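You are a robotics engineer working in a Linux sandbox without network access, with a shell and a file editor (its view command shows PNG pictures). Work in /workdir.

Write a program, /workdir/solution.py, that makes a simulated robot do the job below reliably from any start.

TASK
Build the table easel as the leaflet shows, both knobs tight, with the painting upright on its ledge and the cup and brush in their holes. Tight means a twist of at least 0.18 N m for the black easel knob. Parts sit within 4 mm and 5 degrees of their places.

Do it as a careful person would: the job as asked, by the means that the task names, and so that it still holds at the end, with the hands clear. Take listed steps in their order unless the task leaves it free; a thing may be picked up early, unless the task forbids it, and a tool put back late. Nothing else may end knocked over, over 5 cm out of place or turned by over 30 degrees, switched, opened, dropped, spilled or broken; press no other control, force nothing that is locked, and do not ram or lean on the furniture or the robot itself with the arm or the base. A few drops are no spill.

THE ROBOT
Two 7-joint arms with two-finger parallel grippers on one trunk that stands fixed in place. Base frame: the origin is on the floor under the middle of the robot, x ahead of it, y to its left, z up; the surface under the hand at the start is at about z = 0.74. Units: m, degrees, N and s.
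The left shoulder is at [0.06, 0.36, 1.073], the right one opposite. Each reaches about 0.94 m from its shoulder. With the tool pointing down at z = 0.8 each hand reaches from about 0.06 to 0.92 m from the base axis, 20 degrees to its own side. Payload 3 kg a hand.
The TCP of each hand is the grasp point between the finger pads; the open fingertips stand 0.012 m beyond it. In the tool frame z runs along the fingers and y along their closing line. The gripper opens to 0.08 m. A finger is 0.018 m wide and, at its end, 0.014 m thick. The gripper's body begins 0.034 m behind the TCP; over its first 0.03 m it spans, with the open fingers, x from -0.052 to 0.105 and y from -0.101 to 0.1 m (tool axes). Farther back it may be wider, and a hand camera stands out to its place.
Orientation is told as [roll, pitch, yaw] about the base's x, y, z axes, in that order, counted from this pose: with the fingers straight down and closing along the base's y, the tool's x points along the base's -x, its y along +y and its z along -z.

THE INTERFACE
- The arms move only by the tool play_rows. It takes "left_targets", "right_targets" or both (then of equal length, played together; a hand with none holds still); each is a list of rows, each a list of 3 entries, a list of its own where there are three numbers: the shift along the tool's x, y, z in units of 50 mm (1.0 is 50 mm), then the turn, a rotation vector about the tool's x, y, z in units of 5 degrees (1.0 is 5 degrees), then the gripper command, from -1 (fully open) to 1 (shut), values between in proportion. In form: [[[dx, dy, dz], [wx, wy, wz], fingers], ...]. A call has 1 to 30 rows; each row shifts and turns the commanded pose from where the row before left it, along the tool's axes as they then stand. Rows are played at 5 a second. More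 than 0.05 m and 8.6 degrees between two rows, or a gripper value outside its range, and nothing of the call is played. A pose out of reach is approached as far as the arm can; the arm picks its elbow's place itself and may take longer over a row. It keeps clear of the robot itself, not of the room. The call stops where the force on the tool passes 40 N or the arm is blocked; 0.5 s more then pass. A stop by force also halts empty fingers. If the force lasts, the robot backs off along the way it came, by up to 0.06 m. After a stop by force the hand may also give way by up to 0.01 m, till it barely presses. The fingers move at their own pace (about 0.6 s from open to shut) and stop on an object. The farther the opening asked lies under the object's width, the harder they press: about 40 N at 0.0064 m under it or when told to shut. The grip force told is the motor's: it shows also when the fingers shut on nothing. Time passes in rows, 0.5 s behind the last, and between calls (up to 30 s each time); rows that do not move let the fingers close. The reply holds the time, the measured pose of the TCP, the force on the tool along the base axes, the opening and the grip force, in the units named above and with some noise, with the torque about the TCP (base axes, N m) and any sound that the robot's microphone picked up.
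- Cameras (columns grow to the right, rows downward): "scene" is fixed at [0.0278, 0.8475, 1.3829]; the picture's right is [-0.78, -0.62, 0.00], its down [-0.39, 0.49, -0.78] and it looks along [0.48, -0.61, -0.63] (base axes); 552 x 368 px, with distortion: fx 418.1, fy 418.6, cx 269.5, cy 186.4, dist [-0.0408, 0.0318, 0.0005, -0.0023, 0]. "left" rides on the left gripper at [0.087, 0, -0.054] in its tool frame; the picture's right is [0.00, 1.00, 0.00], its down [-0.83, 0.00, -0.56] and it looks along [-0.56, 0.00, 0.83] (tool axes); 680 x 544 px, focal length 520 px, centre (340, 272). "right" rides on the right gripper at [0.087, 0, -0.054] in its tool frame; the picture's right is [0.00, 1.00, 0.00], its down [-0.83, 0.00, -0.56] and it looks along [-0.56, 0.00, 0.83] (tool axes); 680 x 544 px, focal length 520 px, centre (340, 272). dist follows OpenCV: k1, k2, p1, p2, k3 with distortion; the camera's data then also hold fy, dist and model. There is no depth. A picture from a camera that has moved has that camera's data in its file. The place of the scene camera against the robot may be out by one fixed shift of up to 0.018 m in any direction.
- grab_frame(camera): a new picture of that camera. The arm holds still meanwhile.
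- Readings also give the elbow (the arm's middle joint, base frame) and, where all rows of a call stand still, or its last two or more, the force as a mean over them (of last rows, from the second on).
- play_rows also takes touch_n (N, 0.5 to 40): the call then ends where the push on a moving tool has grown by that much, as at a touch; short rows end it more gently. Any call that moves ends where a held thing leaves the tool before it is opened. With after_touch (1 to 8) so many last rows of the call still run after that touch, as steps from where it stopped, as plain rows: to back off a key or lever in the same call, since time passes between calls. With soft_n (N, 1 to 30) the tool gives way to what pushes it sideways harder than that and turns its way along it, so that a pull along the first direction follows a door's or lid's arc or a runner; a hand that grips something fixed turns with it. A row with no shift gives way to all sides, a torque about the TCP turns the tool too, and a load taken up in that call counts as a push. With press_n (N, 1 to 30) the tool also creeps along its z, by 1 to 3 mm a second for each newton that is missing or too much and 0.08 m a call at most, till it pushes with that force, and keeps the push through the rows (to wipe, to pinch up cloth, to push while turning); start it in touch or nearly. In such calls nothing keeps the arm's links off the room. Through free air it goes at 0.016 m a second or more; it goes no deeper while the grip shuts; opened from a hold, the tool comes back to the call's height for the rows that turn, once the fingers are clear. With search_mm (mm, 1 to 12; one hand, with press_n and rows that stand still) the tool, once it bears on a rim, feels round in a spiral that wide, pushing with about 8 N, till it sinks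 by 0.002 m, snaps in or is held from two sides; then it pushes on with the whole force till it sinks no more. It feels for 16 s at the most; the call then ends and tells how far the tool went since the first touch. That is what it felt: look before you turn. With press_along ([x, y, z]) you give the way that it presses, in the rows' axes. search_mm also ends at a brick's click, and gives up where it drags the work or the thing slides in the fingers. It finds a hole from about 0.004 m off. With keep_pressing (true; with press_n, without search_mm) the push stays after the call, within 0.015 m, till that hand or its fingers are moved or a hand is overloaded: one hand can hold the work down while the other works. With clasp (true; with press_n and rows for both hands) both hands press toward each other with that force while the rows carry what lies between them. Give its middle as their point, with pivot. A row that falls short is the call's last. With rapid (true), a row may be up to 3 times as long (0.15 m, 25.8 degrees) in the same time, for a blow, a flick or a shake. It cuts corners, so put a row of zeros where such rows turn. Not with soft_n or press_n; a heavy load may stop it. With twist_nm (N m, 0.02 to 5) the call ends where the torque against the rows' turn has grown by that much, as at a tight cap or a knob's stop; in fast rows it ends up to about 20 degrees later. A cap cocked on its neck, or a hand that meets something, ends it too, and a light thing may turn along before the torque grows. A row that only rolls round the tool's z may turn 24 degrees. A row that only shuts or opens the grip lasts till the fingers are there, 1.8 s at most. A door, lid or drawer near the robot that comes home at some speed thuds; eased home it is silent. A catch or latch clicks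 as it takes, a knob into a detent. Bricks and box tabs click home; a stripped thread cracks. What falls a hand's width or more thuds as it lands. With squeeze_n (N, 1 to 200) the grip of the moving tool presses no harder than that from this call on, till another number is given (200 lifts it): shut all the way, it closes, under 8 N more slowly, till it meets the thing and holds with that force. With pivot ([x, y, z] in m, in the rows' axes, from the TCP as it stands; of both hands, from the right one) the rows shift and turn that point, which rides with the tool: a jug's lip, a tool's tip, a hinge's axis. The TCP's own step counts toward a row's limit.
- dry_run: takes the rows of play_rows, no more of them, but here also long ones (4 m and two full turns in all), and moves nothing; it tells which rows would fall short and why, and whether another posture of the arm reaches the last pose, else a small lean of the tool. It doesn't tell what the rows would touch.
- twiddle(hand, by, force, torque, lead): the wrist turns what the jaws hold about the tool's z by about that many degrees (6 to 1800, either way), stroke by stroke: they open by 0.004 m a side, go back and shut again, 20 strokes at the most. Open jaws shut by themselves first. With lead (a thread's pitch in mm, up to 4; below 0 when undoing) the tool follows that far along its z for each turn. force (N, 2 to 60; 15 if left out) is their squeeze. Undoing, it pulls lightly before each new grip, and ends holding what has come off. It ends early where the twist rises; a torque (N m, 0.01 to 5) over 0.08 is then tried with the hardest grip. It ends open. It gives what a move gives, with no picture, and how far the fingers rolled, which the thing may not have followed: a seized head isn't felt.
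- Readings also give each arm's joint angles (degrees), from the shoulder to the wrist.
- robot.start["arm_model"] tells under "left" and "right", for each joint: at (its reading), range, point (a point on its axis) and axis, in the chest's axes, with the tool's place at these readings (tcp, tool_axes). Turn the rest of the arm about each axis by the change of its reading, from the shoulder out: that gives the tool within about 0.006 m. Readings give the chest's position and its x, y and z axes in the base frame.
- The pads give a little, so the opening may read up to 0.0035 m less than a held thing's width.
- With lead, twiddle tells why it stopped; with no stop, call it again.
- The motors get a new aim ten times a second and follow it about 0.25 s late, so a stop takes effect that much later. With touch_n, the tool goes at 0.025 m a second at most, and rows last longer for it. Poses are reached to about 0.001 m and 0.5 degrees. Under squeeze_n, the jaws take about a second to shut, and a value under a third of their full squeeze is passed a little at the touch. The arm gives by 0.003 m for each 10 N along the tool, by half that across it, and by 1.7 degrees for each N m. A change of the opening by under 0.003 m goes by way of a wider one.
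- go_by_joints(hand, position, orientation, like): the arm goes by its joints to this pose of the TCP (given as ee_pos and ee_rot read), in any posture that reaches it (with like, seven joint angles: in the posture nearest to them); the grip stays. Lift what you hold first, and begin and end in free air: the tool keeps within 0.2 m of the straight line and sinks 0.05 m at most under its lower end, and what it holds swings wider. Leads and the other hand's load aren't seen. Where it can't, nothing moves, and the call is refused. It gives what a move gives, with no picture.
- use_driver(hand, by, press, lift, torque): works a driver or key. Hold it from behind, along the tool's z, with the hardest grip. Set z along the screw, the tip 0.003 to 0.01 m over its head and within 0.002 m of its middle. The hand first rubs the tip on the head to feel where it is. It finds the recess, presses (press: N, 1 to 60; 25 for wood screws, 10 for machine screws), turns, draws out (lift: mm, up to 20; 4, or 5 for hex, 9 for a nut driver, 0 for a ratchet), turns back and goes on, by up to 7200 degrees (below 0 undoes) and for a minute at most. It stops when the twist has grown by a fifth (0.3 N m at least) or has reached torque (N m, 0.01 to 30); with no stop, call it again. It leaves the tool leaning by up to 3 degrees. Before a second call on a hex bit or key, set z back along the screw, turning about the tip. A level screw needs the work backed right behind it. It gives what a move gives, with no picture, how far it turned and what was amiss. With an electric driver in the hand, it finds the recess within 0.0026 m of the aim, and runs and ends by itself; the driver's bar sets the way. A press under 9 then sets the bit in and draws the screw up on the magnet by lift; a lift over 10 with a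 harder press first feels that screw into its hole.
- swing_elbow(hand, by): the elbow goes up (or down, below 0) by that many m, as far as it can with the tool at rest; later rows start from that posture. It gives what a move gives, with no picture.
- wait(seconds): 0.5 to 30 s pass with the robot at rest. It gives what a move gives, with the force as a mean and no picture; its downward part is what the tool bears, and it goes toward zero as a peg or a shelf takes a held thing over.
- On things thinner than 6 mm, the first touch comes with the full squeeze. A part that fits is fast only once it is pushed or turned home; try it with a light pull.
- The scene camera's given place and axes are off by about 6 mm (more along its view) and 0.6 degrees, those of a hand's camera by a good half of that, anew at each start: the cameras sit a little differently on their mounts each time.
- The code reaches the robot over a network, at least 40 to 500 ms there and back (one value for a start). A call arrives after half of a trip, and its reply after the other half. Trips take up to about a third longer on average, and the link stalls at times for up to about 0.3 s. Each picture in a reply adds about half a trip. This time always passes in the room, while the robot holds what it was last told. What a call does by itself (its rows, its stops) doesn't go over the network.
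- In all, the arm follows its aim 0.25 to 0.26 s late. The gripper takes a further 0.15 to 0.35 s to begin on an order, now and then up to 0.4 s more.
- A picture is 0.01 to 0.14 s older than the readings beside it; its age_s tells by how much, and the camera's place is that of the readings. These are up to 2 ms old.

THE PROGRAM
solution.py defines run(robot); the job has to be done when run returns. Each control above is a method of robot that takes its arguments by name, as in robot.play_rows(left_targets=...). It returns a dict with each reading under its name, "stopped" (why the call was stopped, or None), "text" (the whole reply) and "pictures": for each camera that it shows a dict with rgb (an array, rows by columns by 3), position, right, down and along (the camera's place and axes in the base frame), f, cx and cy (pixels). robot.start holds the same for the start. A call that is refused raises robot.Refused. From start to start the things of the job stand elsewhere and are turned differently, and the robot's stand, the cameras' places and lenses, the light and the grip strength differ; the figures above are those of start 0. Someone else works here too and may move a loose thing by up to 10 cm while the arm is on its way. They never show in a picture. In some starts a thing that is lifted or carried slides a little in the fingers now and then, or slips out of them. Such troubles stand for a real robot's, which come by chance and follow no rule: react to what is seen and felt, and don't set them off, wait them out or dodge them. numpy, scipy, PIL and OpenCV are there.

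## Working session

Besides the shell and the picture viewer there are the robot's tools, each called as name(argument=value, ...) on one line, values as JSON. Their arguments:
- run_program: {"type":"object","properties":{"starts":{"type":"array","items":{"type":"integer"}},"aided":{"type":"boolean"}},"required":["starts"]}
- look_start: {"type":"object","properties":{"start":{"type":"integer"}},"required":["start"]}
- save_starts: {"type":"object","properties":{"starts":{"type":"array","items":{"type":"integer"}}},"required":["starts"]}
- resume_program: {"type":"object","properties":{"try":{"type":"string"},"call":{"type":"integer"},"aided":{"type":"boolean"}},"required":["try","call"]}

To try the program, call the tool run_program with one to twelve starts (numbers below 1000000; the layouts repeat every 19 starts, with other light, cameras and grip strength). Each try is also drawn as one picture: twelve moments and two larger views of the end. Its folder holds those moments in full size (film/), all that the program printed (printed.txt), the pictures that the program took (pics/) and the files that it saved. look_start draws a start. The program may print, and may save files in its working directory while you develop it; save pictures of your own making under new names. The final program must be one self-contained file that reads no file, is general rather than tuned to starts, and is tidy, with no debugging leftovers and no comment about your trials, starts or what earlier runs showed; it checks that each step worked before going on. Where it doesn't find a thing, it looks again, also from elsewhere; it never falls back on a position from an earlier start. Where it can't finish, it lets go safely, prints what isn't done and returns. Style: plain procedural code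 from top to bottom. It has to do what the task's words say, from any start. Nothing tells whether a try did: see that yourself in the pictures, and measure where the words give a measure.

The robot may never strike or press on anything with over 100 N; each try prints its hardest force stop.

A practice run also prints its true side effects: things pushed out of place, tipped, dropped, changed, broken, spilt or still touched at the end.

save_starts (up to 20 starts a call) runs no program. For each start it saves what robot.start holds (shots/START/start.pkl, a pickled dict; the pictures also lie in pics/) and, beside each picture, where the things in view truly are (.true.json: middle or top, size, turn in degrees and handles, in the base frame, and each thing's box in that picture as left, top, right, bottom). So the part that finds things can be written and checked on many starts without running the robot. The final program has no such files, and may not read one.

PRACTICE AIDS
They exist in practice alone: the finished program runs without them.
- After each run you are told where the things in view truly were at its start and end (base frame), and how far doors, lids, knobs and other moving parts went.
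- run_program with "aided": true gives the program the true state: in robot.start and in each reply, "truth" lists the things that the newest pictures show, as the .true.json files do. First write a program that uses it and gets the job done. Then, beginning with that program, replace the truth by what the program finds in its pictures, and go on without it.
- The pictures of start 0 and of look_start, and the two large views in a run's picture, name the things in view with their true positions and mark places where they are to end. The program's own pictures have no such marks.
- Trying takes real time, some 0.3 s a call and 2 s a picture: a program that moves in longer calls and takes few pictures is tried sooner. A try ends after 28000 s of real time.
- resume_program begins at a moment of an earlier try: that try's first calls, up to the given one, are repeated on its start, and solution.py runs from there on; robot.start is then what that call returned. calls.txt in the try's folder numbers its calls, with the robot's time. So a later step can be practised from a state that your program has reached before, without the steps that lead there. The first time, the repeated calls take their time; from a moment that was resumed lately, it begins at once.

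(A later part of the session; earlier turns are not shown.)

```bash
cd /workdir; cat src/20_kit.py src/35_room.py
```

```text
# ---------------------------------------------------------------- the kit
# Axes of every part as it sits in the easel: x to the right, y to the back, z up.

def tray(width, depth, holders):
    """An open tray; holders are (x, y, width, depth, height)."""
    x, y = width / 2, depth / 2
    rims = [box(-x, x, -y, 4 - y, 0, 10), box(-x, x, y - 4, y, 0, 10), box(-x, 4 - x, -y, y, 0, 10), box(x - 4, x, -y, y, 0, 10)]
    blocks = [box(u - w / 2, u + w / 2, v - d / 2, v + d / 2, 6, 6 + h) for u, v, w, d, h in holders]
    return shape([box(-x, x, -y, y, 0, 6)] + rims + blocks, spacing=5)


SHAPES = {
    "small_tray": tray(290, 330, [(x, y, 16, 16, 12) for x in (-85, -5) for y in (-5, 40, 85)] + [(x, 135, 14, 14, 20) for x in (-77, -13)]
                       + [(x, 20, 19, 38, 11) for x in (70, 115)] + [(100, 125, 17, 17, 20)] + [(x, -61, 14, 19, 3) for x in (-96, 6)]),
    "long_tray": tray(290, 280, [(0, y, 240, 8, 6) for y in (-55, 55)]),
    "leaflet": shape([box(-218, 218, 0, 30, -1, 0, sharp=False), prism([(0, 0), (200, 0), (165, 300)], 0, -218, 218)], spacing=8),
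    "base": shape([box(-118, 118, -88, 88, 0, 26)],
                  lines=[edge for x in (-85, 85) for edge in rectangle(x, 22, 26, 20.8, 24.8) + rectangle(x, 57, 26, 11, 31)],
                  rings=[((-95, -62, 26), Z, 4.35), ((80, -58, 26), Z, 20.8)], spacing=4),
    "upright": shape([box(-10, 4, -12, 12, 0, 198), box(4, 10, -12, 12, 0, 73), box(4, 10, -12, -3.65, 73, 198),
                      box(4, 10, 3.65, 12, 73, 198), cylinder(2.6, 198, 217, -2)],
                     rings=[((x, 0, 56), X, 3.4) for x in (-10, 10)], rods=[(199, 215, 2.6, 2.6, -2)], spacing=2.5),
    "brace": shape([prism([(0, 0), (45, 0), (45, 8), (11, 33), (0, 33)], 0, -5, 5), box(-5, 5, 7.5, 37.5, -14, 0)], spacing=1.5),
    "peg": shape([cylinder(7, -22, 0), cylinder(3, 0, 20)], rings=[((0, 0, -22), Z, 6.5), ((0, 0, 0), Z, 6.8), ((0, 0, 20), Z, 2.2)],
                 rods=[(-20, -1, 7, 7, 0), (1, 18.5, 3, 3, 0)]),
    "ledge": shape([box(-112, 112, -46, -13, 0, 13), box(-74, 74, -13, 13, 0, 13), box(-112, -96, -13, 13, 0, 13),
                    box(96, 112, -13, 13, 0, 13), box(-112, 112, 13, 21, 0, 34), box(-112, 112, -46, -40, 13, 21)], spacing=3),
    "slat": shape([box(-80, 80, -3, 3, 0, 39)], spacing=2.5),
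    "rail": shape([box(-104, 104, -14, 14, 0, 12)], rings=[((x, 0, z), Z, 4) for x in (-87, 87) for z in (0, 12)], spacing=2.5),
    "stud": shape([cylinder(2.6, 198, 217, -2)], rings=[((-2, 0, 217), Z, 2)], rods=[(199, 216, 2.6, 2.6, -2)] * 2),
    "knob": shape([cylinder(13.5, 3.3, 14), cylinder(8.5, 0, 3.3)], rods=[(4, 12.5, 13.7, 13.7, 0), (0.3, 3, 8.5, 8.5, 0)],
                  rings=[((0, 0, z), Z, r) for z, r in ((14, 12.9), (14, 3), (3.3, 13.4), (0, 8.5), (0, 3))]),
    "painting": shape([box(-52.5, 52.5, -2, 2, 0, 150)], spacing=2.5),
    "cup": shape([cylinder(20, 0, 34)], rings=[((0, 0, 0), Z, 20), ((0, 0, 34), Z, 20), ((0, 0, 34), Z, 17)], rods=[(1, 33, 20, 20, 0)]),
    "brush": shape([cylinder(4, 0, 154)], rods=[(0, 130, 4, 4, 0)]),
}


PAINTING_HOLDER = frame_mm(-45, 135, 6)
HOLES = [(-85, 22, 17), (85, 22, 17), (-85, 57, 17), (85, 57, 17), (-95, -62, 6), (80, -58, 23)]
MORTISE = 20
FOOT = 26 - MORTISE
PEG_LEVEL = FOOT + 56
SHELF = PEG_LEVEL + 7 + 13
TOP = FOOT + 198
ENDS = np.array([(-87, 0, 0), (87, 0, 0)]) * MM


def place(pose, entry, on=(), way=-Z, drop=0, hover=None, tips=0):
    """A part's place on the base: its pose, how far before that it enters, the uprights that guide it, which way
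    it goes in, how far it may slide by itself, where it waits first, and how far it tips forward when let go."""
    return {"pose": pose, "entry": entry * MM, "on": ["upright " + side for side in on], "way": way, "drop": drop * MM,
            "hover": (-12 * way if hover is None else np.array(hover)) * MM, "tips": frame(rotation=turn(X, tips))}


# The leaflet's steps, in their order.
PLACES = {
    "upright left": place(frame_mm(-85, 22, FOOT), MORTISE),
    "upright right": place(frame_mm(85, 22, FOOT, turn(Z, 180)), MORTISE),
    "brace left": place(frame_mm(-85, 34.5, 26), 14, hover=(0, 5, 10)),
    "brace right": place(frame_mm(85, 34.5, 26), 14, hover=(0, 5, 10)),
    "peg left": place(frame_mm(-95, 22, PEG_LEVEL, turn(Y, 90)), 20, ["left"], X),
    "peg right": place(frame_mm(95, 22, PEG_LEVEL, turn(Y, -90)), 20, ["right"], -X),
    "ledge placed": place(frame_mm(0, 22, SHELF - 13), TOP - SHELF + 13, HANDS, drop=42, hover=(0, 0, 31), tips=3),
    "slat low": place(frame_mm(0, 22, SHELF), TOP - SHELF, HANDS, drop=42),
    "slat middle": place(frame_mm(0, 22, SHELF + 39), TOP - SHELF - 39, HANDS, drop=54),
    "slat high": place(frame_mm(0, 22, SHELF + 78), TOP - SHELF - 78, HANDS, drop=12),
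    "rail placed": place(frame_mm(0, 22, TOP), 19, HANDS),
    "knob left": place(frame_mm(-87, 22, TOP + 12), 7, ["left"], hover=(0, 0, 18)),
    "knob right": place(frame_mm(87, 22, TOP + 12), 7, ["right"], hover=(0, 0, 18)),
    "painting placed": place(frame_mm(0, -14, SHELF - 2, turn(X, -4)), 9, tips=-5),
    "brush placed": place(frame_mm(-95, -62, 6), 20),
    "cup placed": place(frame_mm(80, -58, 16), 10),
}


# ---------------------------------------------------------------- keeping clear

def kind_of(name):
    return name.split()[0]


def parts_now(without=()):
    """(kind, pose) of every known thing, also of those in a hand; a missing one counts where it was last seen."""
    held = {name: tool(hand) @ grip for hand, (name, grip) in state["held"].items()}
    return [(kind_of(name), pose) for name, pose in {**state["poses"], **held}.items() if name not in without]


def bodies_of(parts):
    return [(pose, SHAPES[kind]["solids"]) for kind, pose in parts]


def hand_bodies(pose, width):
    return [(pose, PALM)] + [(pose @ finger, FINGER) for finger in finger_poses(width)]


def arm_bodies(hand):
    points = arm_chain(hand, joints(hand)[None])[0][0]
    links = [(frame(points[a], align(Z, unit(points[b] - points[a]))), LINK) for a, b in ((1, 3), (3, 4))]
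    return links + hand_bodies(tool(hand), opening(hand))


def spine_now(hand):
    return spine_points(arm_chain(hand, joints(hand)[None])[0], tool(hand)[None])[0]


def spine_parked(hand):
    return spine_points(postures(hand, parked(hand)[None])[0], parked(hand)[None])[0]


def other(hand):
    return HANDS[1 - HANDS.index(hand)]


def distances(bodies, points, limit, table=True):
    """How far each point is from the table and the (pose, pieces) bodies, up to limit."""
    flat = points.reshape(-1, 3)
    columns = np.ascontiguousarray(flat.T)
    nearest = np.minimum(columns[2] - state["table"] * table, limit)
    for pose, pieces in bodies:
        corners = apply(pose, np.vstack([piece["corners"] for piece in pieces]))
        low, high = corners.min(0) - limit, corners.max(0) + limit
        near = np.nonzero(columns[2] < high[2])[0]
        for axis in (1, 0, 2):
            values = columns[axis, near]
            near = near[(values > low[axis]) & (values < high[axis])]
        if len(near):
            local = apply(inverse(pose), flat[near]).T
            for piece in pieces:
                sides = piece["planes"][:, :3] @ local + piece["planes"][:, 3:]
                away = sides.max(0)
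                if len(sides) == 6:
                    away = np.minimum(away, 0) + np.sqrt((np.maximum(sides, 0) ** 2).sum(0))
                nearest[near] = np.minimum(nearest[near], away)
    return nearest.reshape(points.shape[:-1])


def carried(poses, points):
    return points @ poses[:, :3, :3].transpose(0, 2, 1) + poses[:, None, :3, 3]


def finger_points(width):
    return np.vstack([apply(finger, FINGER_SKIN) for finger in finger_poses(width)])


def finger_room(poses, width, bodies, limit=0.012):
    return distances(bodies, carried(poses, finger_points(width)), limit).min(1)


def palm_room(poses, bodies, limit=0.012):
    return distances(bodies, carried(poses, PALM_SKIN), limit + state["margin"]).min(1) - state["margin"]


def arm_room(hand, poses, bodies, mate, limit=0.012, passing=False):
    """Spare room of the arm's links at each tool pose, from bodies, from the other arm's spine and from the joints' limits.

    Less is asked for in passing than where the hand has to work.
    """
    reserve, slack = (3, 0.02) if passing else (28, 0)
    points, spare, _ = postures(hand, poses)
    spine = spine_points(points, poses)
    room = distances(bodies, spine[:, 5:17], limit + LINK_RADIUS).min(1) - LINK_RADIUS
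    apart = (np.linalg.norm(spine[:, 5:, None] - mate, axis=-1) - ARM_SPACING).min((1, 2)) + slack
    return np.min([room, 0.014 * (spare / reserve - 1 / 7), apart / 3], axis=0)


def room_along(hand, poses, limit=0.012, loaded=True):
    """Spare room of the whole arm and its load at each pose of a path."""
    poses = np.array(poses)
    load = state["held"].get(hand)
    bodies = bodies_of(parts_now(load[:1] if load else ()))
    mate = arm_bodies(other(hand))
    room = np.min([finger_room(poses, opening(hand), bodies, limit), palm_room(poses, bodies, limit),
                   distances(mate, carried(poses, PALM_SKIN[::3]), limit + 0.02, False).min(1) - 0.02,
                   arm_room(hand, poses, bodies, spine_now(other(hand)), limit, True)], axis=0)
    if load and loaded:
        skin = apply(load[1], SHAPES[kind_of(load[0])]["skin"])
        room = np.minimum(room, distances(bodies + mate, carried(poses, skin), limit).min(1))
    return room
```

```bash
cd /workdir; cat src/40_motion.py
```

```text
# ---------------------------------------------------------------- moving

def call(name, **arguments):
    """Gives the robot an order, and notices when a held part has left the fingers."""
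    reply = getattr(state["robot"], name)(**arguments)
    state["read"].update(reply)
    note_call(name, arguments, reply)  #DBG
    for hand, (part, _) in list(state["held"].items()):
        gone = hand + "_targets" in arguments and "left the tool" in (reply["stopped"] or "")
        if state["grip"][hand] == 1 and (gone or opening(hand) < 0.6 * state["bite"][hand]):
            state["aim"].update({moved: tool(moved) for moved in HANDS if reply.get("stopped") and moved + "_targets" in arguments})
            state["poses"][part] = shifted(load_pose(hand), -Z)
            state["missing"].add(part)
            del state["held"][hand]
            raise RuntimeError(f"the {kind_of(part)} slipped out of the fingers")
    return reply


def tool(hand):
    return tool_pose(state["read"], hand)


def load_pose(hand):
    return tool(hand) @ state["held"][hand][1]


def opening(hand):
    return state["read"][hand + "_grip_width"]


def joints(hand):
    return np.array(state["read"][hand + "_joint angles"], float)


def posed(position, spin=0.0, lean=(0, 0, 0)):
    """A tool pose: fingers down, spun about the vertical, then leaned by a rotation vector (degrees)."""
    return frame(position, turn(lean, 1) @ turn(Z, spin) @ DOWN)


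def spin_and_lean(pose):
    lean = align(-Z, pose[:3, 2])
    return yaw_of(lean.T @ -pose[:3, 0]), np.degrees(Rotation.from_matrix(lean).as_rotvec())


def line(hand, start, end, step=0.048, angle=8.2):
    """Poses from start (left out) to end; the tool spins the way round that the wrist allows."""
    (spin0, lean0), (spin1, lean1) = spin_and_lean(start), spin_and_lean(end)
    spin = wrist_roll(hand, end)[0] - wrist_roll(hand, start)[0]
    spin = wrap(spin1 - spin0) if abs(spin) > 340 else spin
    shift = end[:3, 3] - start[:3, 3]
    at = lambda t: posed(start[:3, 3] + t * shift, spin0 + t * spin, lean0 + t * (lean1 - lean0))
    rate = max(100 * gap(at(t), at(t + 0.01))[1] for t in (0, 0.5, 0.99))
    count = int(np.ceil(max(np.linalg.norm(shift) / step, rate / angle, 1e-6)))
    return [at(t) for t in np.arange(1, count + 1) / count]


def rows_to(hand, poses):
    rows = []
    for before, after in zip([state["aim"][hand]] + poses, poses):
        step = inverse(before) @ after
        rows.append([(step[:3, 3] / 0.05).tolist(), (np.degrees(turn_between(np.eye(4), step)) / 5).tolist(), state["grip"][hand]])
    return rows


def play(hand, poses, **options):
    """Plays a list of poses; returns why the arm stopped early, or None."""
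    for first in range(0, len(poses), 30):
        part = poses[first:first + 30]
        reply = call("play_rows", **{hand + "_targets": rows_to(hand, part)}, **options)
        if reply["stopped"]:
            state["aim"][hand] = aim_after_stop(hand, [state["aim"][hand]] + part, reply["stopped"])
            return reply["stopped"]
        if "out of reach" in reply["text"] and (gap(tool(hand), part[-1])[0] > 0.005 or gap(tool(hand), part[-1])[1] > 2):
            state["aim"][hand] = tool(hand)
            raise RuntimeError(f"the {hand} arm fell short")
        state["aim"][hand] = part[-1]
    return None


def aim_after_stop(hand, poses, reason):
    if "on the row's line" not in reason:
        return tool(hand)
    nearest = min(poses, key=lambda pose: gap(pose, tool(hand))[0])
    way = unit(poses[-1][:3, 3] - poses[0][:3, 3])
    return shifted(nearest, way * (way @ (tool(hand)[:3, 3] - nearest[:3, 3])))


def move(hand, end, step=0.048, angle=8.2, **options):
    return play(hand, line(hand, state["aim"][hand], end, step, angle), **options)


def routes(hand, end):
    """Clear ways to a pose, each a list of poses: up, across and down, with a step aside at either end if need be."""
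    start = state["aim"][hand]
    lowest, pinch = max(start[2, 3], end[2, 3]), min(0, room_along(hand, [start])[0] - MM)
    asides = [0.09 * turn(Z, angle)[0] + 0.01 * Z for angle in (90, -90, 0, 180, 45, -45, 135, -135)]
    narrow = []
    for first, last in [(0, 0)] + [pair for aside in asides for pair in ((aside, 0), (0, aside))]:
        feet, best = [shifted(start, first), shifted(end, last)], (0, None)
        for rise in (0, 0.03, 0.07, 0.12, 0.18, 0.25, 0.33):
            corners = [start, feet[0], *[shifted(foot, Z * max(0, lowest + rise - foot[2, 3])) for foot in feet], feet[1], end]
            legs = [(a, b) for a, b in zip(corners, corners[1:]) if max(gap(a, b)) > 1e-5] or [(start, end)]
            poses = np.array([pose for a, b in legs for pose in line(hand, a, b, 0.02, 8)])
            from_ends = np.min([np.linalg.norm(poses[:, :3, 3] - pose[:3, 3], axis=1) for pose in (start, end)], axis=0)
            room = room_along(hand, poses) - pinch * (from_ends < 0.05)
            room = (room + np.where(room > 0, 0.01 * np.clip(1 - from_ends / 0.15, 0, 1), 0)).min()
            if room > best[0]:
                best = room, [pose for a, b in legs for pose in line(hand, a, b)]
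            if room > 0.01:
                yield best[1]
                break
        else:
            if best[0] > 0:
                narrow.append(best)
    yield from (way for _, way in sorted(narrow, key=lambda option: -option[0]))


def in_reach(hand, poses):
    some = poses[::-len(poses) // 30][::-1]
    reply = state["robot"].dry_run(**{hand + "_targets": rows_to(hand, some)})
    note_dry(hand, reply)  #DBG
    return "fall short" not in reply["text"]


def go(hand, end, tries=3):
    """Goes to a pose by a clear way that the arm can follow; tells whether there was one."""
    distance, angle = gap(tool(hand), state["aim"][hand])
    if distance > 5 * MM or angle > 2:
        print("    RESYNC", hand, distance, angle)  #DBG
        state["aim"][hand] = tool(hand)
    for way in itertools.islice(routes(hand, end), tries):
        if in_reach(hand, way):
            if play(hand, way) or np.linalg.norm(state["read"][hand + "_wrist_force"]) > 12:
                raise RuntimeError(f"the {hand} hand was stopped on its way")
            return True
    return False


def travel(hand, end):
    """Goes to a pose, if need be by way of the hand's parking place and with the other hand out of the way."""
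    if go(hand, end, 8):
        return
    checkpoint("detour", hand=hand, end=end)  #DBG
    if other(hand) not in state["held"]:
        park(other(hand))
    if not go(hand, end, 4):
        park(hand)
        if not go(hand, end, 17):
            checkpoint("no way", hand=hand, end=end)  #DBG
            raise RuntimeError(f"there is no clear way for the {hand} hand")


def park(hand):
    """Takes a hand out of the other's way, and its arm back to the posture that the plans count on."""
    spot = parked(hand)
    if gap(spot, state["aim"][hand])[0] > 0.01 and not go(hand, spot, 17):
        checkpoint("no way", hand=hand, end=spot)  #DBG
        raise RuntimeError(f"there is no clear way back for the {hand} hand")
    easy = postures(hand, spot[None])[2][0]
    if np.abs(joints(hand) - easy).max() > 35:
        call("go_by_joints", hand=hand, position=spot[:3, 3].tolist(), orientation=[0.0, 0.0, 0.0], like=easy.tolist())
        state["aim"][hand] = spot


def settle(hand, goal, within, points=np.zeros((1, 3))):
    """Brings some points that ride with the tool to where a goal pose has them; a single move misses by a millimetre or two."""
    for _ in range(5):
        now, aim = tool(hand), state["aim"][hand]
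        misses, twist = apply(goal, points) - apply(now, points), turn_between(now, goal)
        miss, askew = misses.mean(0), np.linalg.norm(twist) > np.radians(0.8)
        if np.linalg.norm(misses, axis=1).max() < within and not askew:
            return
        gain = 1.0 if np.linalg.norm(miss) > 3 * MM or np.linalg.norm(twist) > np.radians(1.5) else 0.6
        twist *= askew or np.linalg.norm(misses - miss, axis=1).max() > 0.7 * within
        pivot = frame(apply(aim, points).mean(0))
        move(hand, pivot @ small_move(gain * np.r_[miss, twist]) @ inverse(pivot) @ aim, 0.006, 2)


def feel(hand, by, force, step=0.7 * MM):
    """Moves slowly until the push has grown by force; tells whether it has."""
    return nudge(hand, by, step, touch_n=force) is not None


def press(hand, poses, way, force, **options):
    """Plays poses while the tool keeps pushing along a way."""
    along = state["aim"][hand][:3, :3].T @ way
    call("play_rows", **{hand + "_targets": rows_to(hand, poses)}, press_n=force, press_along=along.tolist(), **options)
    state["aim"][hand] = tool(hand)


def nudge(hand, by, step=0.02, **options):
    return move(hand, shifted(state["aim"][hand], by), step, **options)


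def spun(hand, degrees):
    """The hand's aim, turned about the vertical through its load."""
    about = frame(load_pose(hand)[:3, 3])
    return about @ frame(rotation=turn(Z, degrees)) @ inverse(about) @ state["aim"][hand]


def set_grip(hand, width, then=()):
    state["grip"][hand] = float(np.clip(1 - width / 0.04, -1, 1))
    return play(hand, [state["aim"][hand], *then])


def look(hand):
    picture = call("grab_frame", camera=hand)["pictures"][hand]
    view = blank_view(hand, given_pose(picture) @ inverse(state["bracket"][hand]), opening(hand), arm_bodies(other(hand)))
    view["rgb"] = np.asarray(picture["rgb"], np.uint8)
    view["light"] = light_of(view["rgb"])
    keep_view(view)  #DBG
    return view


def eye_pose(hand, target, distance, heading, tilt, roll=0.0):
    """The tool pose whose camera looks at a point, tilted from straight down toward a heading and rolled about its view."""
    bracket = state["bracket"][hand]
    rotation = turn(Z, heading) @ turn(Y, np.degrees(np.arccos(bracket[2, 2])) - tilt) @ DOWN @ turn(bracket[:3, 2], roll)
    return frame(target - rotation @ (bracket[:3, 3] + distance * bracket[:3, 2]), rotation)


def start_up(robot):
    state.update(robot=robot, read=dict(robot.start), mount={hand: np.eye(4) for hand in HANDS}, grip={hand: -1.0 for hand in HANDS})
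    state.update(poses={}, held={}, bite={}, missing=set(), margin=4 * MM, table=0.74, lens=robot.start["pictures"])
    state["aim"] = {hand: tool(hand) for hand in HANDS}
    state["bracket"] = {hand: inverse(tool(hand)) @ given_pose(robot.start["pictures"][hand]) for hand in HANDS}

    chest = frame(robot.start["chest position"], np.array(robot.start["chest axes"]).T)
    state["arm"] = {}
    for hand in HANDS:
        model = robot.start["arm_model"][hand]
        axes = Rotation.from_matrix(np.array(model["tool_axes"]).T).as_matrix()
        state["arm"][hand] = {"at": np.array(model["at"]), "range": np.array(model["range"]), "point": apply(chest, model["point"]),
                              "axis": unit(np.array(model["axis"]) @ chest[:3, :3].T), "tool": chest @ frame(model["tcp"], axes)}
```

```bash
cd /workdir; cat src/50_find.py src/60_plan.py
```

```text
# ---------------------------------------------------------------- finding things

def rest(colours, rotation=None, level=0.5, turns=2, body=None, loose=(0.5, 0.5), support=6, tries=1):
    """How a kind of thing lies about: its colours, its attitude, the share of its height at which it is matched,
    how many ways round its outline looks the same, how many of its pieces count, and how far it may be tipped."""
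    return {"colours": colours.split(), "rotation": np.eye(3) if rotation is None else rotation, "level": level,
            "turns": turns, "body": body, "loose": loose, "support": support * MM, "tries": tries}


RESTS = {
    "base": [rest("pale", level=0.9, support=0, loose=(0.05, 0.05))],
    "small_tray": [rest("grey black red", level=0.3, support=0, turns=4, body=1, loose=(0.1, 0.1))],
    "long_tray": [rest("grey black dark pale", level=0.3, support=0, turns=4, body=1, loose=(0.1, 0.1))],
    "leaflet": [rest("white pale dark black grey", level=0, support=0, body=1, tries=10)],
    "ledge": [rest("dark", level=0.4, support=9, loose=(4, 2))],
    "rail": [rest("dark", level=0.8, support=8, turns=1, loose=(12, 2))],
    "upright": [rest("pale", turn(Y, -90), level=0.9, support=12, body=4)],
    "slat": [rest("pale", level=0.7, turns=1)],
    "painting": [rest("paint white", tries=3)],
    "brace": [rest("dark", body=1)],
    "peg": [rest("red", turn(Y, 90), body=1)],
    "brush": [rest("purple", level=0.4, turns=0, loose=(1, 1))],
    "cup": [rest("teal", level=0.7, support=4, turns=0, loose=(3, 3))],
    "knob": [rest(colour, level=0.7, support=4, turns=0, loose=(10, 10), tries=8) for colour in ("dim", "black")],
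}

# The attitudes in which a part comes to rest after a fall.
FALLEN = {
    "upright": [np.eye(3)] + [turn(Y, -90) @ turn(Z, angle) for angle in (0, 90, 180, 270)],
    "brace": [turn(Y, 90), turn(Y, -90)],
    "peg": [turn(Y, 90), np.eye(3)],
    "ledge": [turn(X, angle) for angle in (0, -90, 90, 180)],
    "slat": [turn(X, 90)],
    "rail": [np.eye(3), turn(X, 90)],
    "knob": [turn(X, angle) for angle in (0, 90, 180)],
    "painting": [turn(X, 90), turn(X, -90)],
    "brush": [turn(Y, 90)],
    "cup": [turn(X, angle) for angle in (0, 90, 180)],
}


def to_cells(points):
    return (points[..., :2] - MAP_CORNER)[..., ::-1] / CELL


def outline_mask(points, size, offset=(0, 0)):
    mask = np.zeros(size, np.uint8)
    cv2.fillConvexPoly(mask, cv2.convexHull(np.round(16 * (points + offset)).astype(np.int32)), 1, shift=4)
    return mask


def table_top(views):
    """Which cells of the map are table."""
    green = (colour_map(views, ["table"], state["table"]) > 0.9).astype(np.uint8)
    green = cv2.morphologyEx(green, cv2.MORPH_OPEN, np.ones((7, 7), np.uint8))
    patches = cv2.findContours(green, cv2.RETR_EXTERNAL, cv2.CHAIN_APPROX_SIMPLE)[0]
    patches = [patch for patch in patches if cv2.contourArea(patch) > 1500]
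    return outline_mask(cv2.boxPoints(cv2.minAreaRect(np.vstack(patches))), green.shape)


def guesses(kind, lying, views, allowed):
    """The best matches of a thing's outline with the map of its colours, as (score, pose)."""
    corners = SHAPES[kind]["corners"] @ lying["rotation"].T
    body = np.vstack([piece["corners"] for piece in SHAPES[kind]["solids"][:lying["body"]]]) @ lying["rotation"].T
    middle = (body.min(0) + body.max(0)) / 2 * (1, 1, 0) + corners[:, 2].min() * Z
    floor = state["table"] + lying["support"]
    plan = colour_map(views, lying["colours"], floor + lying["level"] * np.ptp(corners[:, 2]))
    rows, columns = np.nonzero(allowed)
    radius = int(np.linalg.norm((body - middle)[:, :2], axis=1).max() / CELL) + 7
    yaws = [0] if lying["turns"] == 0 else np.arange(0, 180, np.clip(200 / radius, 3, 12))
    top, left = max(0, rows.min() - 10), max(0, columns.min() - 10)
    plan = (plan * allowed)[top:rows.max() + 10, left:columns.max() + 10]
    best, best_yaw = np.full_like(plan, -1), np.zeros_like(plan)
    for yaw in yaws:
        inside = outline_mask(((body - middle) @ turn(Z, yaw).T)[:, 1::-1] / CELL, (2 * radius + 1,) * 2, (radius, radius))
        around = cv2.dilate(inside, cv2.getStructuringElement(cv2.MORPH_ELLIPSE, (11, 11))) - cv2.dilate(inside, np.ones((3, 3), np.uint8))
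        score = cv2.filter2D(plan, -1, (inside / inside.sum() - 0.8 * around / around.sum()).astype(np.float32), borderType=cv2.BORDER_CONSTANT)
        best_yaw[score > best] = yaw
        best = np.maximum(best, score)
    found = []
    for _ in range(lying["tries"]):
        row, column = np.unravel_index(best.argmax(), best.shape)
        pose = frame((*MAP_CORNER + CELL * np.array([row + top, column + left]), floor), turn(Z, float(best_yaw[row, column])))
        for quarter in range(max(1, lying["turns"])):
            found.append((best[row, column], pose @ frame(rotation=turn(Z, 360 * quarter / max(1, lying["turns"]))) @ frame(-middle, lying["rotation"])))
        cv2.circle(best, (int(column), int(row)), max(12, radius // 6), -1, -1)
    return found


def pivot_of(kind, pose):
    """The middle of a thing, with the axes turned about the vertical as the thing is."""
    flat = [axis for axis in pose[:3, :3].T if abs(axis[2]) < 0.75]
    extent = np.ptp(SHAPES[kind]["corners"] @ pose[:3, :3].T @ np.array(flat).T, axis=0)
    return frame(apply(pose, SHAPES[kind]["middle"]), turn(Z, yaw_of(flat[extent.argmax()])))


def refined(kind, pose, views, spread, others, play=False):
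    move, quality = fit([(kind, pose)], views, pivot_of(kind, pose), spread, others, play=play)
    return move @ pose, quality


def free_cells(without, supports):
    """The table's cells that no known thing covers, other than these kinds of supports."""
    allowed = state["top"].copy()
    for kind, pose in parts_now(without):
        if not kind.endswith(supports):
            allowed[outline_mask(to_cells(apply(pose, SHAPES[kind]["corners"])), allowed.shape) > 0] = 0
    return allowed


def flower_share(pose, views):
    """How much more paint the views show on the painting's front than on its back."""
    points = apply(pose, np.array([(x, 0, z) for x in np.linspace(-45, 45, 7) for z in np.linspace(30, 140, 7)]) * MM)
    balance = 0.0
    for view in views:
        pixels, local = project(view, points)
        pixels = pixels[in_picture(view, pixels, local)].astype(int)
        facing = unit(points.mean(0) - camera_of(view)[:3, 3]) @ pose[:3, 1]
        balance += facing * colour_shares(view)["paint"][pixels[:, 1], pixels[:, 0]].sum(dtype=float)
    return balance


def search(name, views, within=None, fallen=False):
    """Looks for a thing on the table, or within an outline; returns its pose and how well it matches."""
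    kind = kind_of(name)
    without = [name, *state["missing"]] + [part for part in state["poses"] if name == "base" and part in PLACES]
    others = [part for part in parts_now(without) if "tray" not in part[0]]
    allowed = free_cells(without, ("tray",) * (RESTS[kind][0]["support"] > 0) + ("base",) * fallen)
    if within is not None:
        allowed &= outline_mask(to_cells(within), allowed.shape)
    lyings = RESTS[kind] + [{**lying, "rotation": rotation, "support": support, "loose": (8, 8), "turns": 2, "tries": 2}
                            for lying in RESTS[kind] for rotation in FALLEN.get(kind, []) * fallen for support in (4 * MM, 18 * MM)]
    results = [(0.0, None)]
    holder = [(0.5, state["poses"]["small_tray"] @ PAINTING_HOLDER @ frame(rotation=turn(Z, angle))) for angle in (0, 180) if kind == "painting"]
    for lying in lyings if allowed.any() else []:
        spread = spread_of([3, 3, 4 if lying["support"] else 0.5], [*lying["loose"], 2.5])
        for score, pose in guesses(kind, lying, views, allowed) + holder * (lying is lyings[0]):
            if score > 0.1 and (kind != "painting" or flower_share(pose, views) >= 0):
                pose, quality = refined(kind, pose, views, spread, others)
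                results.append((quality * score ** 0.5, pose))
                print("   ", name, round(float(score), 2), round(quality, 2), p6(pose)) if DBG.get("verbose") else 0  #DBG
    value, pose = max(results, key=lambda result: result[0])
    return pose, value


# ---------------------------------------------------------------- choosing how to hold a part

def grips(points, width, tilts, closing=Y, approach=-Z, cost=0.0):
    """Ways to hold a part: tool poses in its frame, tilted about the closing line, with the camera on either side."""
    found = []
    for point, tilt, side in itertools.product(points, tilts, (1, -1)):
        along = turn(closing, tilt) @ approach
        axes = np.column_stack([np.cross(side * closing, along), side * closing, along])
        found.append({"tool": frame_mm(*point, axes), "width": width * MM, "cost": cost})
    return found


def both_ways(*tilts):
    return sorted({sign * tilt for tilt in tilts for sign in (1, -1)})


GRIPS = {
    "upright": [grip for closing, width in ((Y, 24), (X, 20)) for sign in (1, -1) for z, tilts in ((178, (35, 42, 50, 60)), (105, (90,)))
                for out in (0, 4, 8) for grip in grips([z * Z + sign * out * np.cross(closing, Z)], width, sign * np.array(tilts), closing, cost=out / 16)]
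    + grips([(0, 0, 190)], 24, [0]) + grips([(0, 0, 190)], 20, [0], X),
    "brace": grips([(0, 14, 24), (0, 20, 19), (0, 26, 17)], 10, both_ways(0, 10, 20, 27, 34, 41, 48, 55, 62), X)
    + grips([(0, 33, 17)], 10, [-24, -29, -34], X, cost=0.2) + grips([(0, 40, 16.5)], 10, [-17, -21, -25], X, cost=0.6)
    + grips([(0, 46, 16)], 10, [-11, -15], X, cost=1.5),
    "peg": [grip for tilt, x, z in ((0, 8.7, -12), (10, 9.6, -14.2), (20, 10, -16.6), (28, 9.9, -18.7), (36, 9.5, -20.8), (45, 8.9, -23.1))
            for grip in grips([(x, 0, z)], 14, [tilt], approach=-X, cost=tilt / 60)],
    "ledge": grips([(0, -43, 26.5)], 6, [0], cost=1.5) + grips([(x, -12.5, 18) for x in both_ways(0, 6, 12, 18)], 67, both_ways(0, 15, 25, 32)),
    "slat": grips([(x, 0, z) for x in both_ways(0, 5, 10, 15) for z in (33, 39)], 6, both_ways(0, 12, 20, 26, 32))
    + [grip for sign in (1, -1) for grip in grips([(sign * x, 0, 36) for x in (50, 57, 64, 71)], 6, sign * np.array([13, 20, 28, 36]), cost=1.0)]
    + [grip for sign in (1, -1) for x, tilt in ((68, 18), (72, 16), (75, 13.5), (77, 12)) for grip in grips([(sign * x, 0, 38)], 6, [sign * tilt], cost=1.3)],
    "rail": grips([(x, 0, 15) for x in both_ways(0, 20)], 28, both_ways(0, 15)) + grips([(0, 0, 18)], 28, [0], cost=1.0)
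    + [grip for sign in (1, -1) for grip in grips([(sign * x, 0, 15.5) for x in (15, 40, 62)], 28, sign * np.array([15, 30, 45]), cost=0.6)],
    "knob": grips([(0, 0, 15)], 27, [0]) + grips([(0, 0, 18)], 27, [0], cost=0.7) + grips([(0, 0, 17)], 27, both_ways(15, 25, 35, 42, 50, 57), cost=1.0),
    "painting": grips([(0, 0, 152), (0, 0, 153.5)], 4, [0]) + grips([(0, 0, 154)], 4, both_ways(15), cost=0.3) + grips([(0, 0, 155)], 4, both_ways(28), cost=0.6),
    "brush": grips([(0, 0, 124)], 8, both_ways(0, 12)) + grips([(0, 0, 100)], 8, both_ways(45, 55), cost=0.5),
    "cup": grips([(0, 0, z) for z in (27, 32)], 40, both_ways(0, 10, 20, 30, 40)),
}
# Shut fingers with the edge of their tips on a peg's head.
PEG_PUSHES = [grip for tilt in (16, 22, 30, 38, 46, 55) for grip in grips([(-2, 0, -22) - turn(Y, tilt) @ (-12, 0, 9)], 0, [tilt], approach=-X)]
RELAY_COST = 2.0
SPINS = {"slat": 2, "rail": 2, "peg": 48, "knob": 24, "brush": 24, "cup": 24}


def usable_grips(kind):
    """The grips at which the part itself leaves the palm free."""
    skin = SHAPES[kind]["skin"]
    return [grip for grip in GRIPS[kind] if min(depth_in(piece, apply(inverse(grip["tool"]), skin)).min() for piece in PALM) > 3 * MM]


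def tilt_cost(poses):
    tilt = np.degrees(np.arccos(np.clip(-poses[..., 2, 2], -1, 1)))
    return np.where(tilt < 80, (tilt / 50) ** 2, np.inf)


def room_cost(room):
    return np.where(room > 0.5 * MM, 3 * (1 - np.minimum(room, 0.012) / 0.012) ** 2, np.inf)


def spins_of(kind, pose):
    """The poses that are the same for a symmetric part."""
    count = SPINS.get(kind, 1)
    return np.array([pose @ frame(rotation=turn(Z, 360 * k / count)) for k in range(count)])


def stations(kind, pose, choices, bodies, out, gapes, length=0.04, drop=0.0):
    """For each hand and grip, the cheapest way to hold a part that is at a pose and to leave along out.

    Gives rows of (cost, tool pose, opening, height above the pose at which the hand has to stop).
    """
    spins = spins_of(kind, pose)
    levels = np.r_[np.arange(0, drop + MM, 0.006), np.arange(drop + 0.02, length + 0.021, 0.03)]
    stops = np.count_nonzero(levels < drop + MM)
    best = {hand: [(np.inf, None, 0, 0)] * len(choices) for hand in HANDS}
    owners, tools, costs = [], [], []
    for index, grip in enumerate(choices):
        poses = spins @ grip["tool"]
        poses = poses[np.isfinite(tilt_cost(poses))]
        if len(poses):
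            path = np.repeat(poses[:, None], len(levels), 1)
            path[..., :3, 3] += levels[:, None] * out
            flat = path.reshape(-1, 4, 4)
            widths = [min(grip["width"] + gape, 0.08) for gape in gapes]
            palm = room_cost(palm_room(flat, bodies))
            cost = np.array([palm + room_cost(4 * finger_room(flat, width, bodies, 0.003)) + 0.4 * k for k, width in enumerate(widths)])
            cost = np.maximum.accumulate(cost.reshape(len(widths), len(poses), -1)[..., ::-1], axis=2)[..., ::-1][..., :stops]
            cost = cost + tilt_cost(poses)[:, None] + 60 * levels[:stops] + (levels[:stops] > 0)
            for k in np.nonzero(np.isfinite(cost.min((0, 2))))[0]:
                gape, stop = np.unravel_index(cost[:, k].argmin(), cost[:, k].shape)
                owners.append((index, poses[k], widths[gape], levels[stop]))
                tools.append([path[k, stop], *[shifted(path[k, -1], rise * Z) for rise in (0, 0.09)]])
                costs.append(cost[gape, k, stop])
    for hand in HANDS if owners else ():
        total = costs + room_cost(arm_room(hand, np.vstack(tools), bodies, spine_parked(other(hand))).reshape(-1, 3).min(1))
        for cost, (index, *how) in zip(total, owners):
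            if cost < best[hand][index][0]:
                best[hand][index] = (cost, *how)
    return best


def levelled(pose):
    """A part's attitude with its most nearly vertical axis set straight."""
    axis = pose[:3, np.abs(pose[2, :3]).argmax()]
    return align(axis * np.sign(axis[2]), Z) @ pose[:3, :3]


def set_level(name, pose):
    middle = SHAPES[kind_of(name)]["middle"]
    return frame(apply(pose, middle), levelled(pose)) @ frame(-middle)


def ground_heights(name, aside):
    """A map of the heights on which a part could rest; endless where it may not. Aside means well away from the base."""
    heights = np.where(state["top"] > 0, state["table"], np.inf)
    base = state["poses"]["base"]
    for kind, pose in parts_now([name]):
        for piece in SHAPES[kind]["solids"]:
            corners = apply(pose, piece["corners"])
            covered = outline_mask(to_cells(corners), heights.shape) > 0
            heights[covered] = np.maximum(heights[covered], corners[:, 2].max() if kind == "base" or "tray" in kind else np.inf)
    for x, y, radius in HOLES:
        heights[outline_mask(to_cells(apply(base, np.column_stack([circle(radius, 12) + (x, y), np.zeros(12)]) * MM)), heights.shape) > 0] -= 0.01
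    if aside:
        heights[outline_mask(to_cells(apply(base, box(-215, 215, -185, 185, 0, 1)["corners"])), heights.shape) > 0] = np.inf
    return heights


def resting_spots(name, attitude, aside=False):
    """Poses in which a part can be set down for a new grip: on the base, on a tray or on the table."""
    model = SHAPES[kind_of(name)]
    foot = frame(-attitude @ model["middle"] * (1, 1, 0) - (model["corners"] @ attitude[2]).min() * Z, attitude)
    axes = pivot_of(kind_of(name), foot)[:3, :3]
    skin = apply(foot, model["skin"]) @ axes
    sole = skin[skin[:, 2] < 0.5 * MM]
    half = np.maximum(np.abs(sole[:, :2]).max(0), 3 * MM)
    span = [np.linspace(-reach, reach, int(reach / 0.002) + 2) for reach in np.abs(skin[:, :2]).max(0) + 0.008]
    patch = np.array(list(itertools.product(*span, [0])))
    quarters = [(patch[:, :2] * signs > 0.4 * half).all(1) & (np.abs(patch[:, :2]) <= half + 2 * MM).all(1)
                for signs in itertools.product((-1, 1), repeat=2)]
    grid = np.array([(x, y, 0) for x in np.arange(0.32, 0.78, 0.02) for y in np.arange(-0.35, 0.65, 0.02)])
    heights, bodies = ground_heights(name, aside), bodies_of(parts_now([name]))
    yaws = [0] if SPINS.get(kind_of(name), 1) > 2 and abs(attitude[2, 2]) > 0.9 else range(0, 360, 30)
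    levels = []
    for yaw in yaws:
        cells = np.round(to_cells(grid[:, None] + patch @ (turn(Z, yaw) @ axes).T)).astype(int)
        under = heights[cells[..., 1], cells[..., 0]]
        touching = under >= under.max(1, keepdims=True) - 0.5 * MM
        steady = np.all([touching[:, quarter].any(1) for quarter in quarters], axis=0) if half[0] > 0.09 else touching.all(1)
        levels.append(np.where(steady, under.max(1), np.inf))
    levels = np.array(levels).T
    merit = distances(bodies, grid + (state["table"] + 0.13) * Z, 0.12) + 0.04 * np.isfinite(levels).mean(1)
    merit -= 0.2 * np.linalg.norm(grid[:, :2] - (0.45, state["poses"]["base"][1, 3] - 0.05), axis=1)
    chosen, spots = [], []
    for index in np.argsort(-merit):
        if len(spots) < 60 and np.isfinite(levels[index]).any() and all(np.linalg.norm(grid[index] - grid[k]) > 0.07 for k in chosen):
            chosen.append(index)
            spots += [frame(grid[index] + level * Z, turn(Z, yaw)) @ foot for yaw, level in zip(yaws, levels[index]) if np.isfinite(level)]
    return spots


def end_stations(goal, choices, base=None, parts=None):
    """The stations at a part's place, as things stand or with the base at another pose among other parts."""
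    if base is None:
        base, parts = state["poses"]["base"], parts_now([name for name, _ in state["held"].values()])
    place = PLACES[goal]
    return stations(kind_of(goal), base @ place["pose"], choices, bodies_of(parts), -base[:3, :3] @ place["way"], [0.012, 0.007],
                    place["entry"] + 0.02 * (kind_of(goal) == "ledge"), place["drop"])


def grip_now(hand):
    return {"tool": inverse(state["held"][hand][1]), "width": state["bite"][hand] + 0.5 * MM, "cost": 0.0}


def costs_of(found):
    return np.array([[row[0] for row in found[hand]] for hand in HANDS])


def relays(name, attitude, choices, starts, end_costs, breadth, aside=False):
    """Ways to set a part down in an attitude, for a new grip, as options of plan."""
    kind, bodies, extra = kind_of(name), bodies_of(parts_now([name])), np.array([grip["cost"] for grip in choices])
    start_costs = costs_of(starts) + extra
    standing = tilt_cost(spins_of(kind, frame(rotation=attitude))[:, None] @ np.array([grip["tool"] for grip in choices])).min(0)
    picks = [[k for costs in both + standing for k in np.argsort(costs)[:breadth] if np.isfinite(costs[k])] for both in (start_costs, end_costs)]
    some, options = sorted(set(picks[0] + picks[1])), []
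    for spot in resting_spots(name, attitude, aside) if picks[0] else []:
        middle = stations(kind, spot, [choices[k] for k in some], bodies, Z, [0.024])
        there = costs_of(middle)
        onward = min((there + end_costs[:, some]).min(), (there.min(0) + end_costs[:, some].min(0)).min() + 3 * RELAY_COST,
                     25 - 5 * attitude[2, 2] - np.isfinite(there).mean())
        total = start_costs[:, some] + there
        side, k = np.unravel_index(total.argmin(), total.shape)
        hand = HANDS[side]
        options.append((RELAY_COST + total.min() + onward, name, hand, choices[some[k]], starts[hand][some[k]], middle[hand][k], spot))
        if options[-1][0] < RELAY_COST + start_costs.min() + end_costs.min() + 1.5:
            break
    return options


def start_stations(name, choices, pose=None, parts=None):
    pose, parts = state["poses"][name] if pose is None else pose, parts or parts_now([name])
    return stations(kind_of(name), pose, choices, bodies_of(parts), Z, [0.024, 0.012])


def plan_aside(names):
    """Like plan, for a part that is only to be laid out of the way."""
    name, choices = names[0], usable_grips(kind_of(names[0]))
    options = relays(name, levelled(state["poses"][name]), choices, start_stations(name, choices), np.zeros((2, len(choices))), 8, True)
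    return min(options + [(np.inf, name, HANDS[0], None, None, None, None)], key=lambda option: option[0])


def plan(names, goal):
    """Chooses which of the parts to take, with which hand and grip, and whether to set it down on the way.

    Gives the cost, the part, the hand, the grip, the stations at both ends, and the spot to set it down or None.
    """
    kind, choices = kind_of(goal), usable_grips(kind_of(goal))
    ends = end_stations(goal, choices)
    end_costs = costs_of(ends) + [grip["cost"] if kind != "knob" or grip["tool"][2, 2] < -0.99 else np.inf for grip in choices]
    starts = {name: start_stations(name, choices) for name in names}
    DBG["ends"], DBG["starts"], DBG["choices"] = ends, starts, choices  #DBG
    options = []
    for name in names:
        total = costs_of(starts[name]) + end_costs
        side, k = np.unravel_index(total.argmin(), total.shape)
        options.append((total.min(), name, HANDS[side], choices[k], starts[name][HANDS[side]][k], ends[HANDS[side]][k], None))
    if not any(np.isfinite(costs_of(found)).any() for found in starts.values()):
        starts = {name: start_stations(name, choices, set_level(name, state["poses"][name])) for name in names}
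    name = min(names, key=lambda name: costs_of(starts[name]).min())
    attitudes = [levelled(state["poses"][name])] * 2 + [lying["rotation"] for lying in RESTS[kind][:1]] + FALLEN[kind]
    for round_number, attitude in enumerate(attitudes if kind not in ("brush", "painting") else []):
        fair = 8 if round_number else RELAY_COST + 0.5 + end_costs.min() + costs_of(starts[name]).min()
        if np.isfinite(end_costs).any() and min(option[0] for option in options) > fair:
            options += relays(name, attitude, choices, starts[name], end_costs, 20 if round_number else 5)
    return min(options, key=lambda option: option[0])



def small_things():
    return [name for name in state["poses"] if kind_of(name) in ("knob", "cup") and name not in state["missing"]]


def built_before(kind, base):
    """The easel on a base, as it stands when the first part of a kind is due."""
    due = itertools.takewhile(lambda goal: kind_of(goal) != kind, PLACES)
    return [("base", base)] + [(kind_of(goal), base @ PLACES[goal]["pose"]) for goal in due]


def crowded(name):
    """Whether the growing easel would make a part much harder to reach than it is now."""
    kind = kind_of(name)
    choices, easel = usable_grips(kind), built_before(kind, state["poses"]["base"])
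    left = [part for part in parts_now([name]) if part[0] not in dict(easel)]
    later = costs_of(start_stations(name, choices, parts=left + easel)).min()
    return later > 2.4 and later > costs_of(start_stations(name, choices)).min() + 1


def awkwardness(base):
    """How awkward the steps close to the table, the braces and the pegs, would be with the base at a pose."""
    parts, total = parts_now(["base"] + small_things()) + built_before("brace", base), 0.0
    for goal in list(PLACES)[2:6]:
        choices = usable_grips(kind_of(goal))
        cost = (costs_of(end_stations(goal, choices, base, parts)) + [grip["cost"] for grip in choices]).min()
        total += np.clip(cost - 2.5, 0, 10)
        print("%.1f" % cost, end=" ") if DBG.get("verbose") else 0  #DBG
    return total


def pushes():
    """Straight pushes through the base's middle with both fingers on one edge.

    Gives the hand, its pose at the edge, the shift, and the small things that have to make way.
    """
    base, bodies = state["poses"]["base"], bodies_of(parts_now(["base"] + small_things()))
    skin, inland = apply(base, SHAPES["base"]["skin"]), cv2.erode(state["top"], np.ones((9, 9), np.uint8))
    near = np.minimum(distances(bodies, skin, 0.01, False) - MM, 0.007)
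    for (side, half), skew in itertools.product(zip((0, 90, 180, 270), (0.118, 0.088) * 2), (0, 10, -10, 19, -19)):
        way, length = base[:3, :3] @ turn(Z, side + skew) @ X, 0.0
        while length < 0.084:
            cells = np.round(to_cells(apply(shifted(base, length * way), SHAPES["base"]["corners"] * 0.8))).astype(int)
            if (distances(bodies, skin + (length + 0.005) * way, 0.01, False) < near).any() or not inland[cells[:, 1], cells[:, 0]].all():
                break
            length += 0.005
        edge = base[:3, 3] - way * (half + 0.009) / np.cos(np.radians(skew)) + 0.026 * Z
        for reach in sorted({min(length, 0.03), min(length, 0.045), min(length, 0.065), length}) if length > 0.014 else ():
            options = []
            for hand, spin in itertools.product(HANDS, (0, 180)):
                start = posed(edge, yaw_of(base[:3, 0]) + side + spin)
                poses = np.array([shifted(start, way * along + Z * rise) for along in (-0.008, reach / 2, reach) for rise in (0, 0.06)])
                room = np.min([finger_room(poses, 0.08, bodies) + 4 * MM, palm_room(poses, bodies), arm_room(hand, poses, bodies, spine_parked(other(hand)))])
                options.append((room, hand, start))
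            room, hand, start = max(options, key=lambda option: option[0])
            swept = np.vstack([points + share * reach * way for points in (skin, apply(shifted(start, -0.008 * way), finger_points(0.08))) for share in (0, 0.5, 1)])
            if room > 6 * MM:
                yield hand, start, reach * way, [name for name in small_things() if distances(bodies_of(parts_named([name])), swept, 0.01, False).min() < 5 * MM]


def best_push():
    """The push that makes the most room round the base for the least effort, or None if none is needed."""
    base, tall = state["poses"]["base"], bodies_of(parts_now(["base"]))
    behind = apply(base, np.array([(x, 130, 130) for x in (-150, 150)]) * MM)
    effort = lambda push: 20 * max(0, np.linalg.norm(push[2]) - 0.045) + 0.7 * len(push[3])
    least, best = awkwardness(base) - 1.2, None
    options = pushes() if least > 0 else []
    for push in sorted(options, key=lambda push: effort(push) - 30 * distances(tall, behind + push[2], 0.1).sum())[:25]:
        cost = effort(push) + (awkwardness(shifted(base, push[2])) if effort(push) < least else 0)
        if cost < least:
            least, best = cost - 0.3, push
    return best
```

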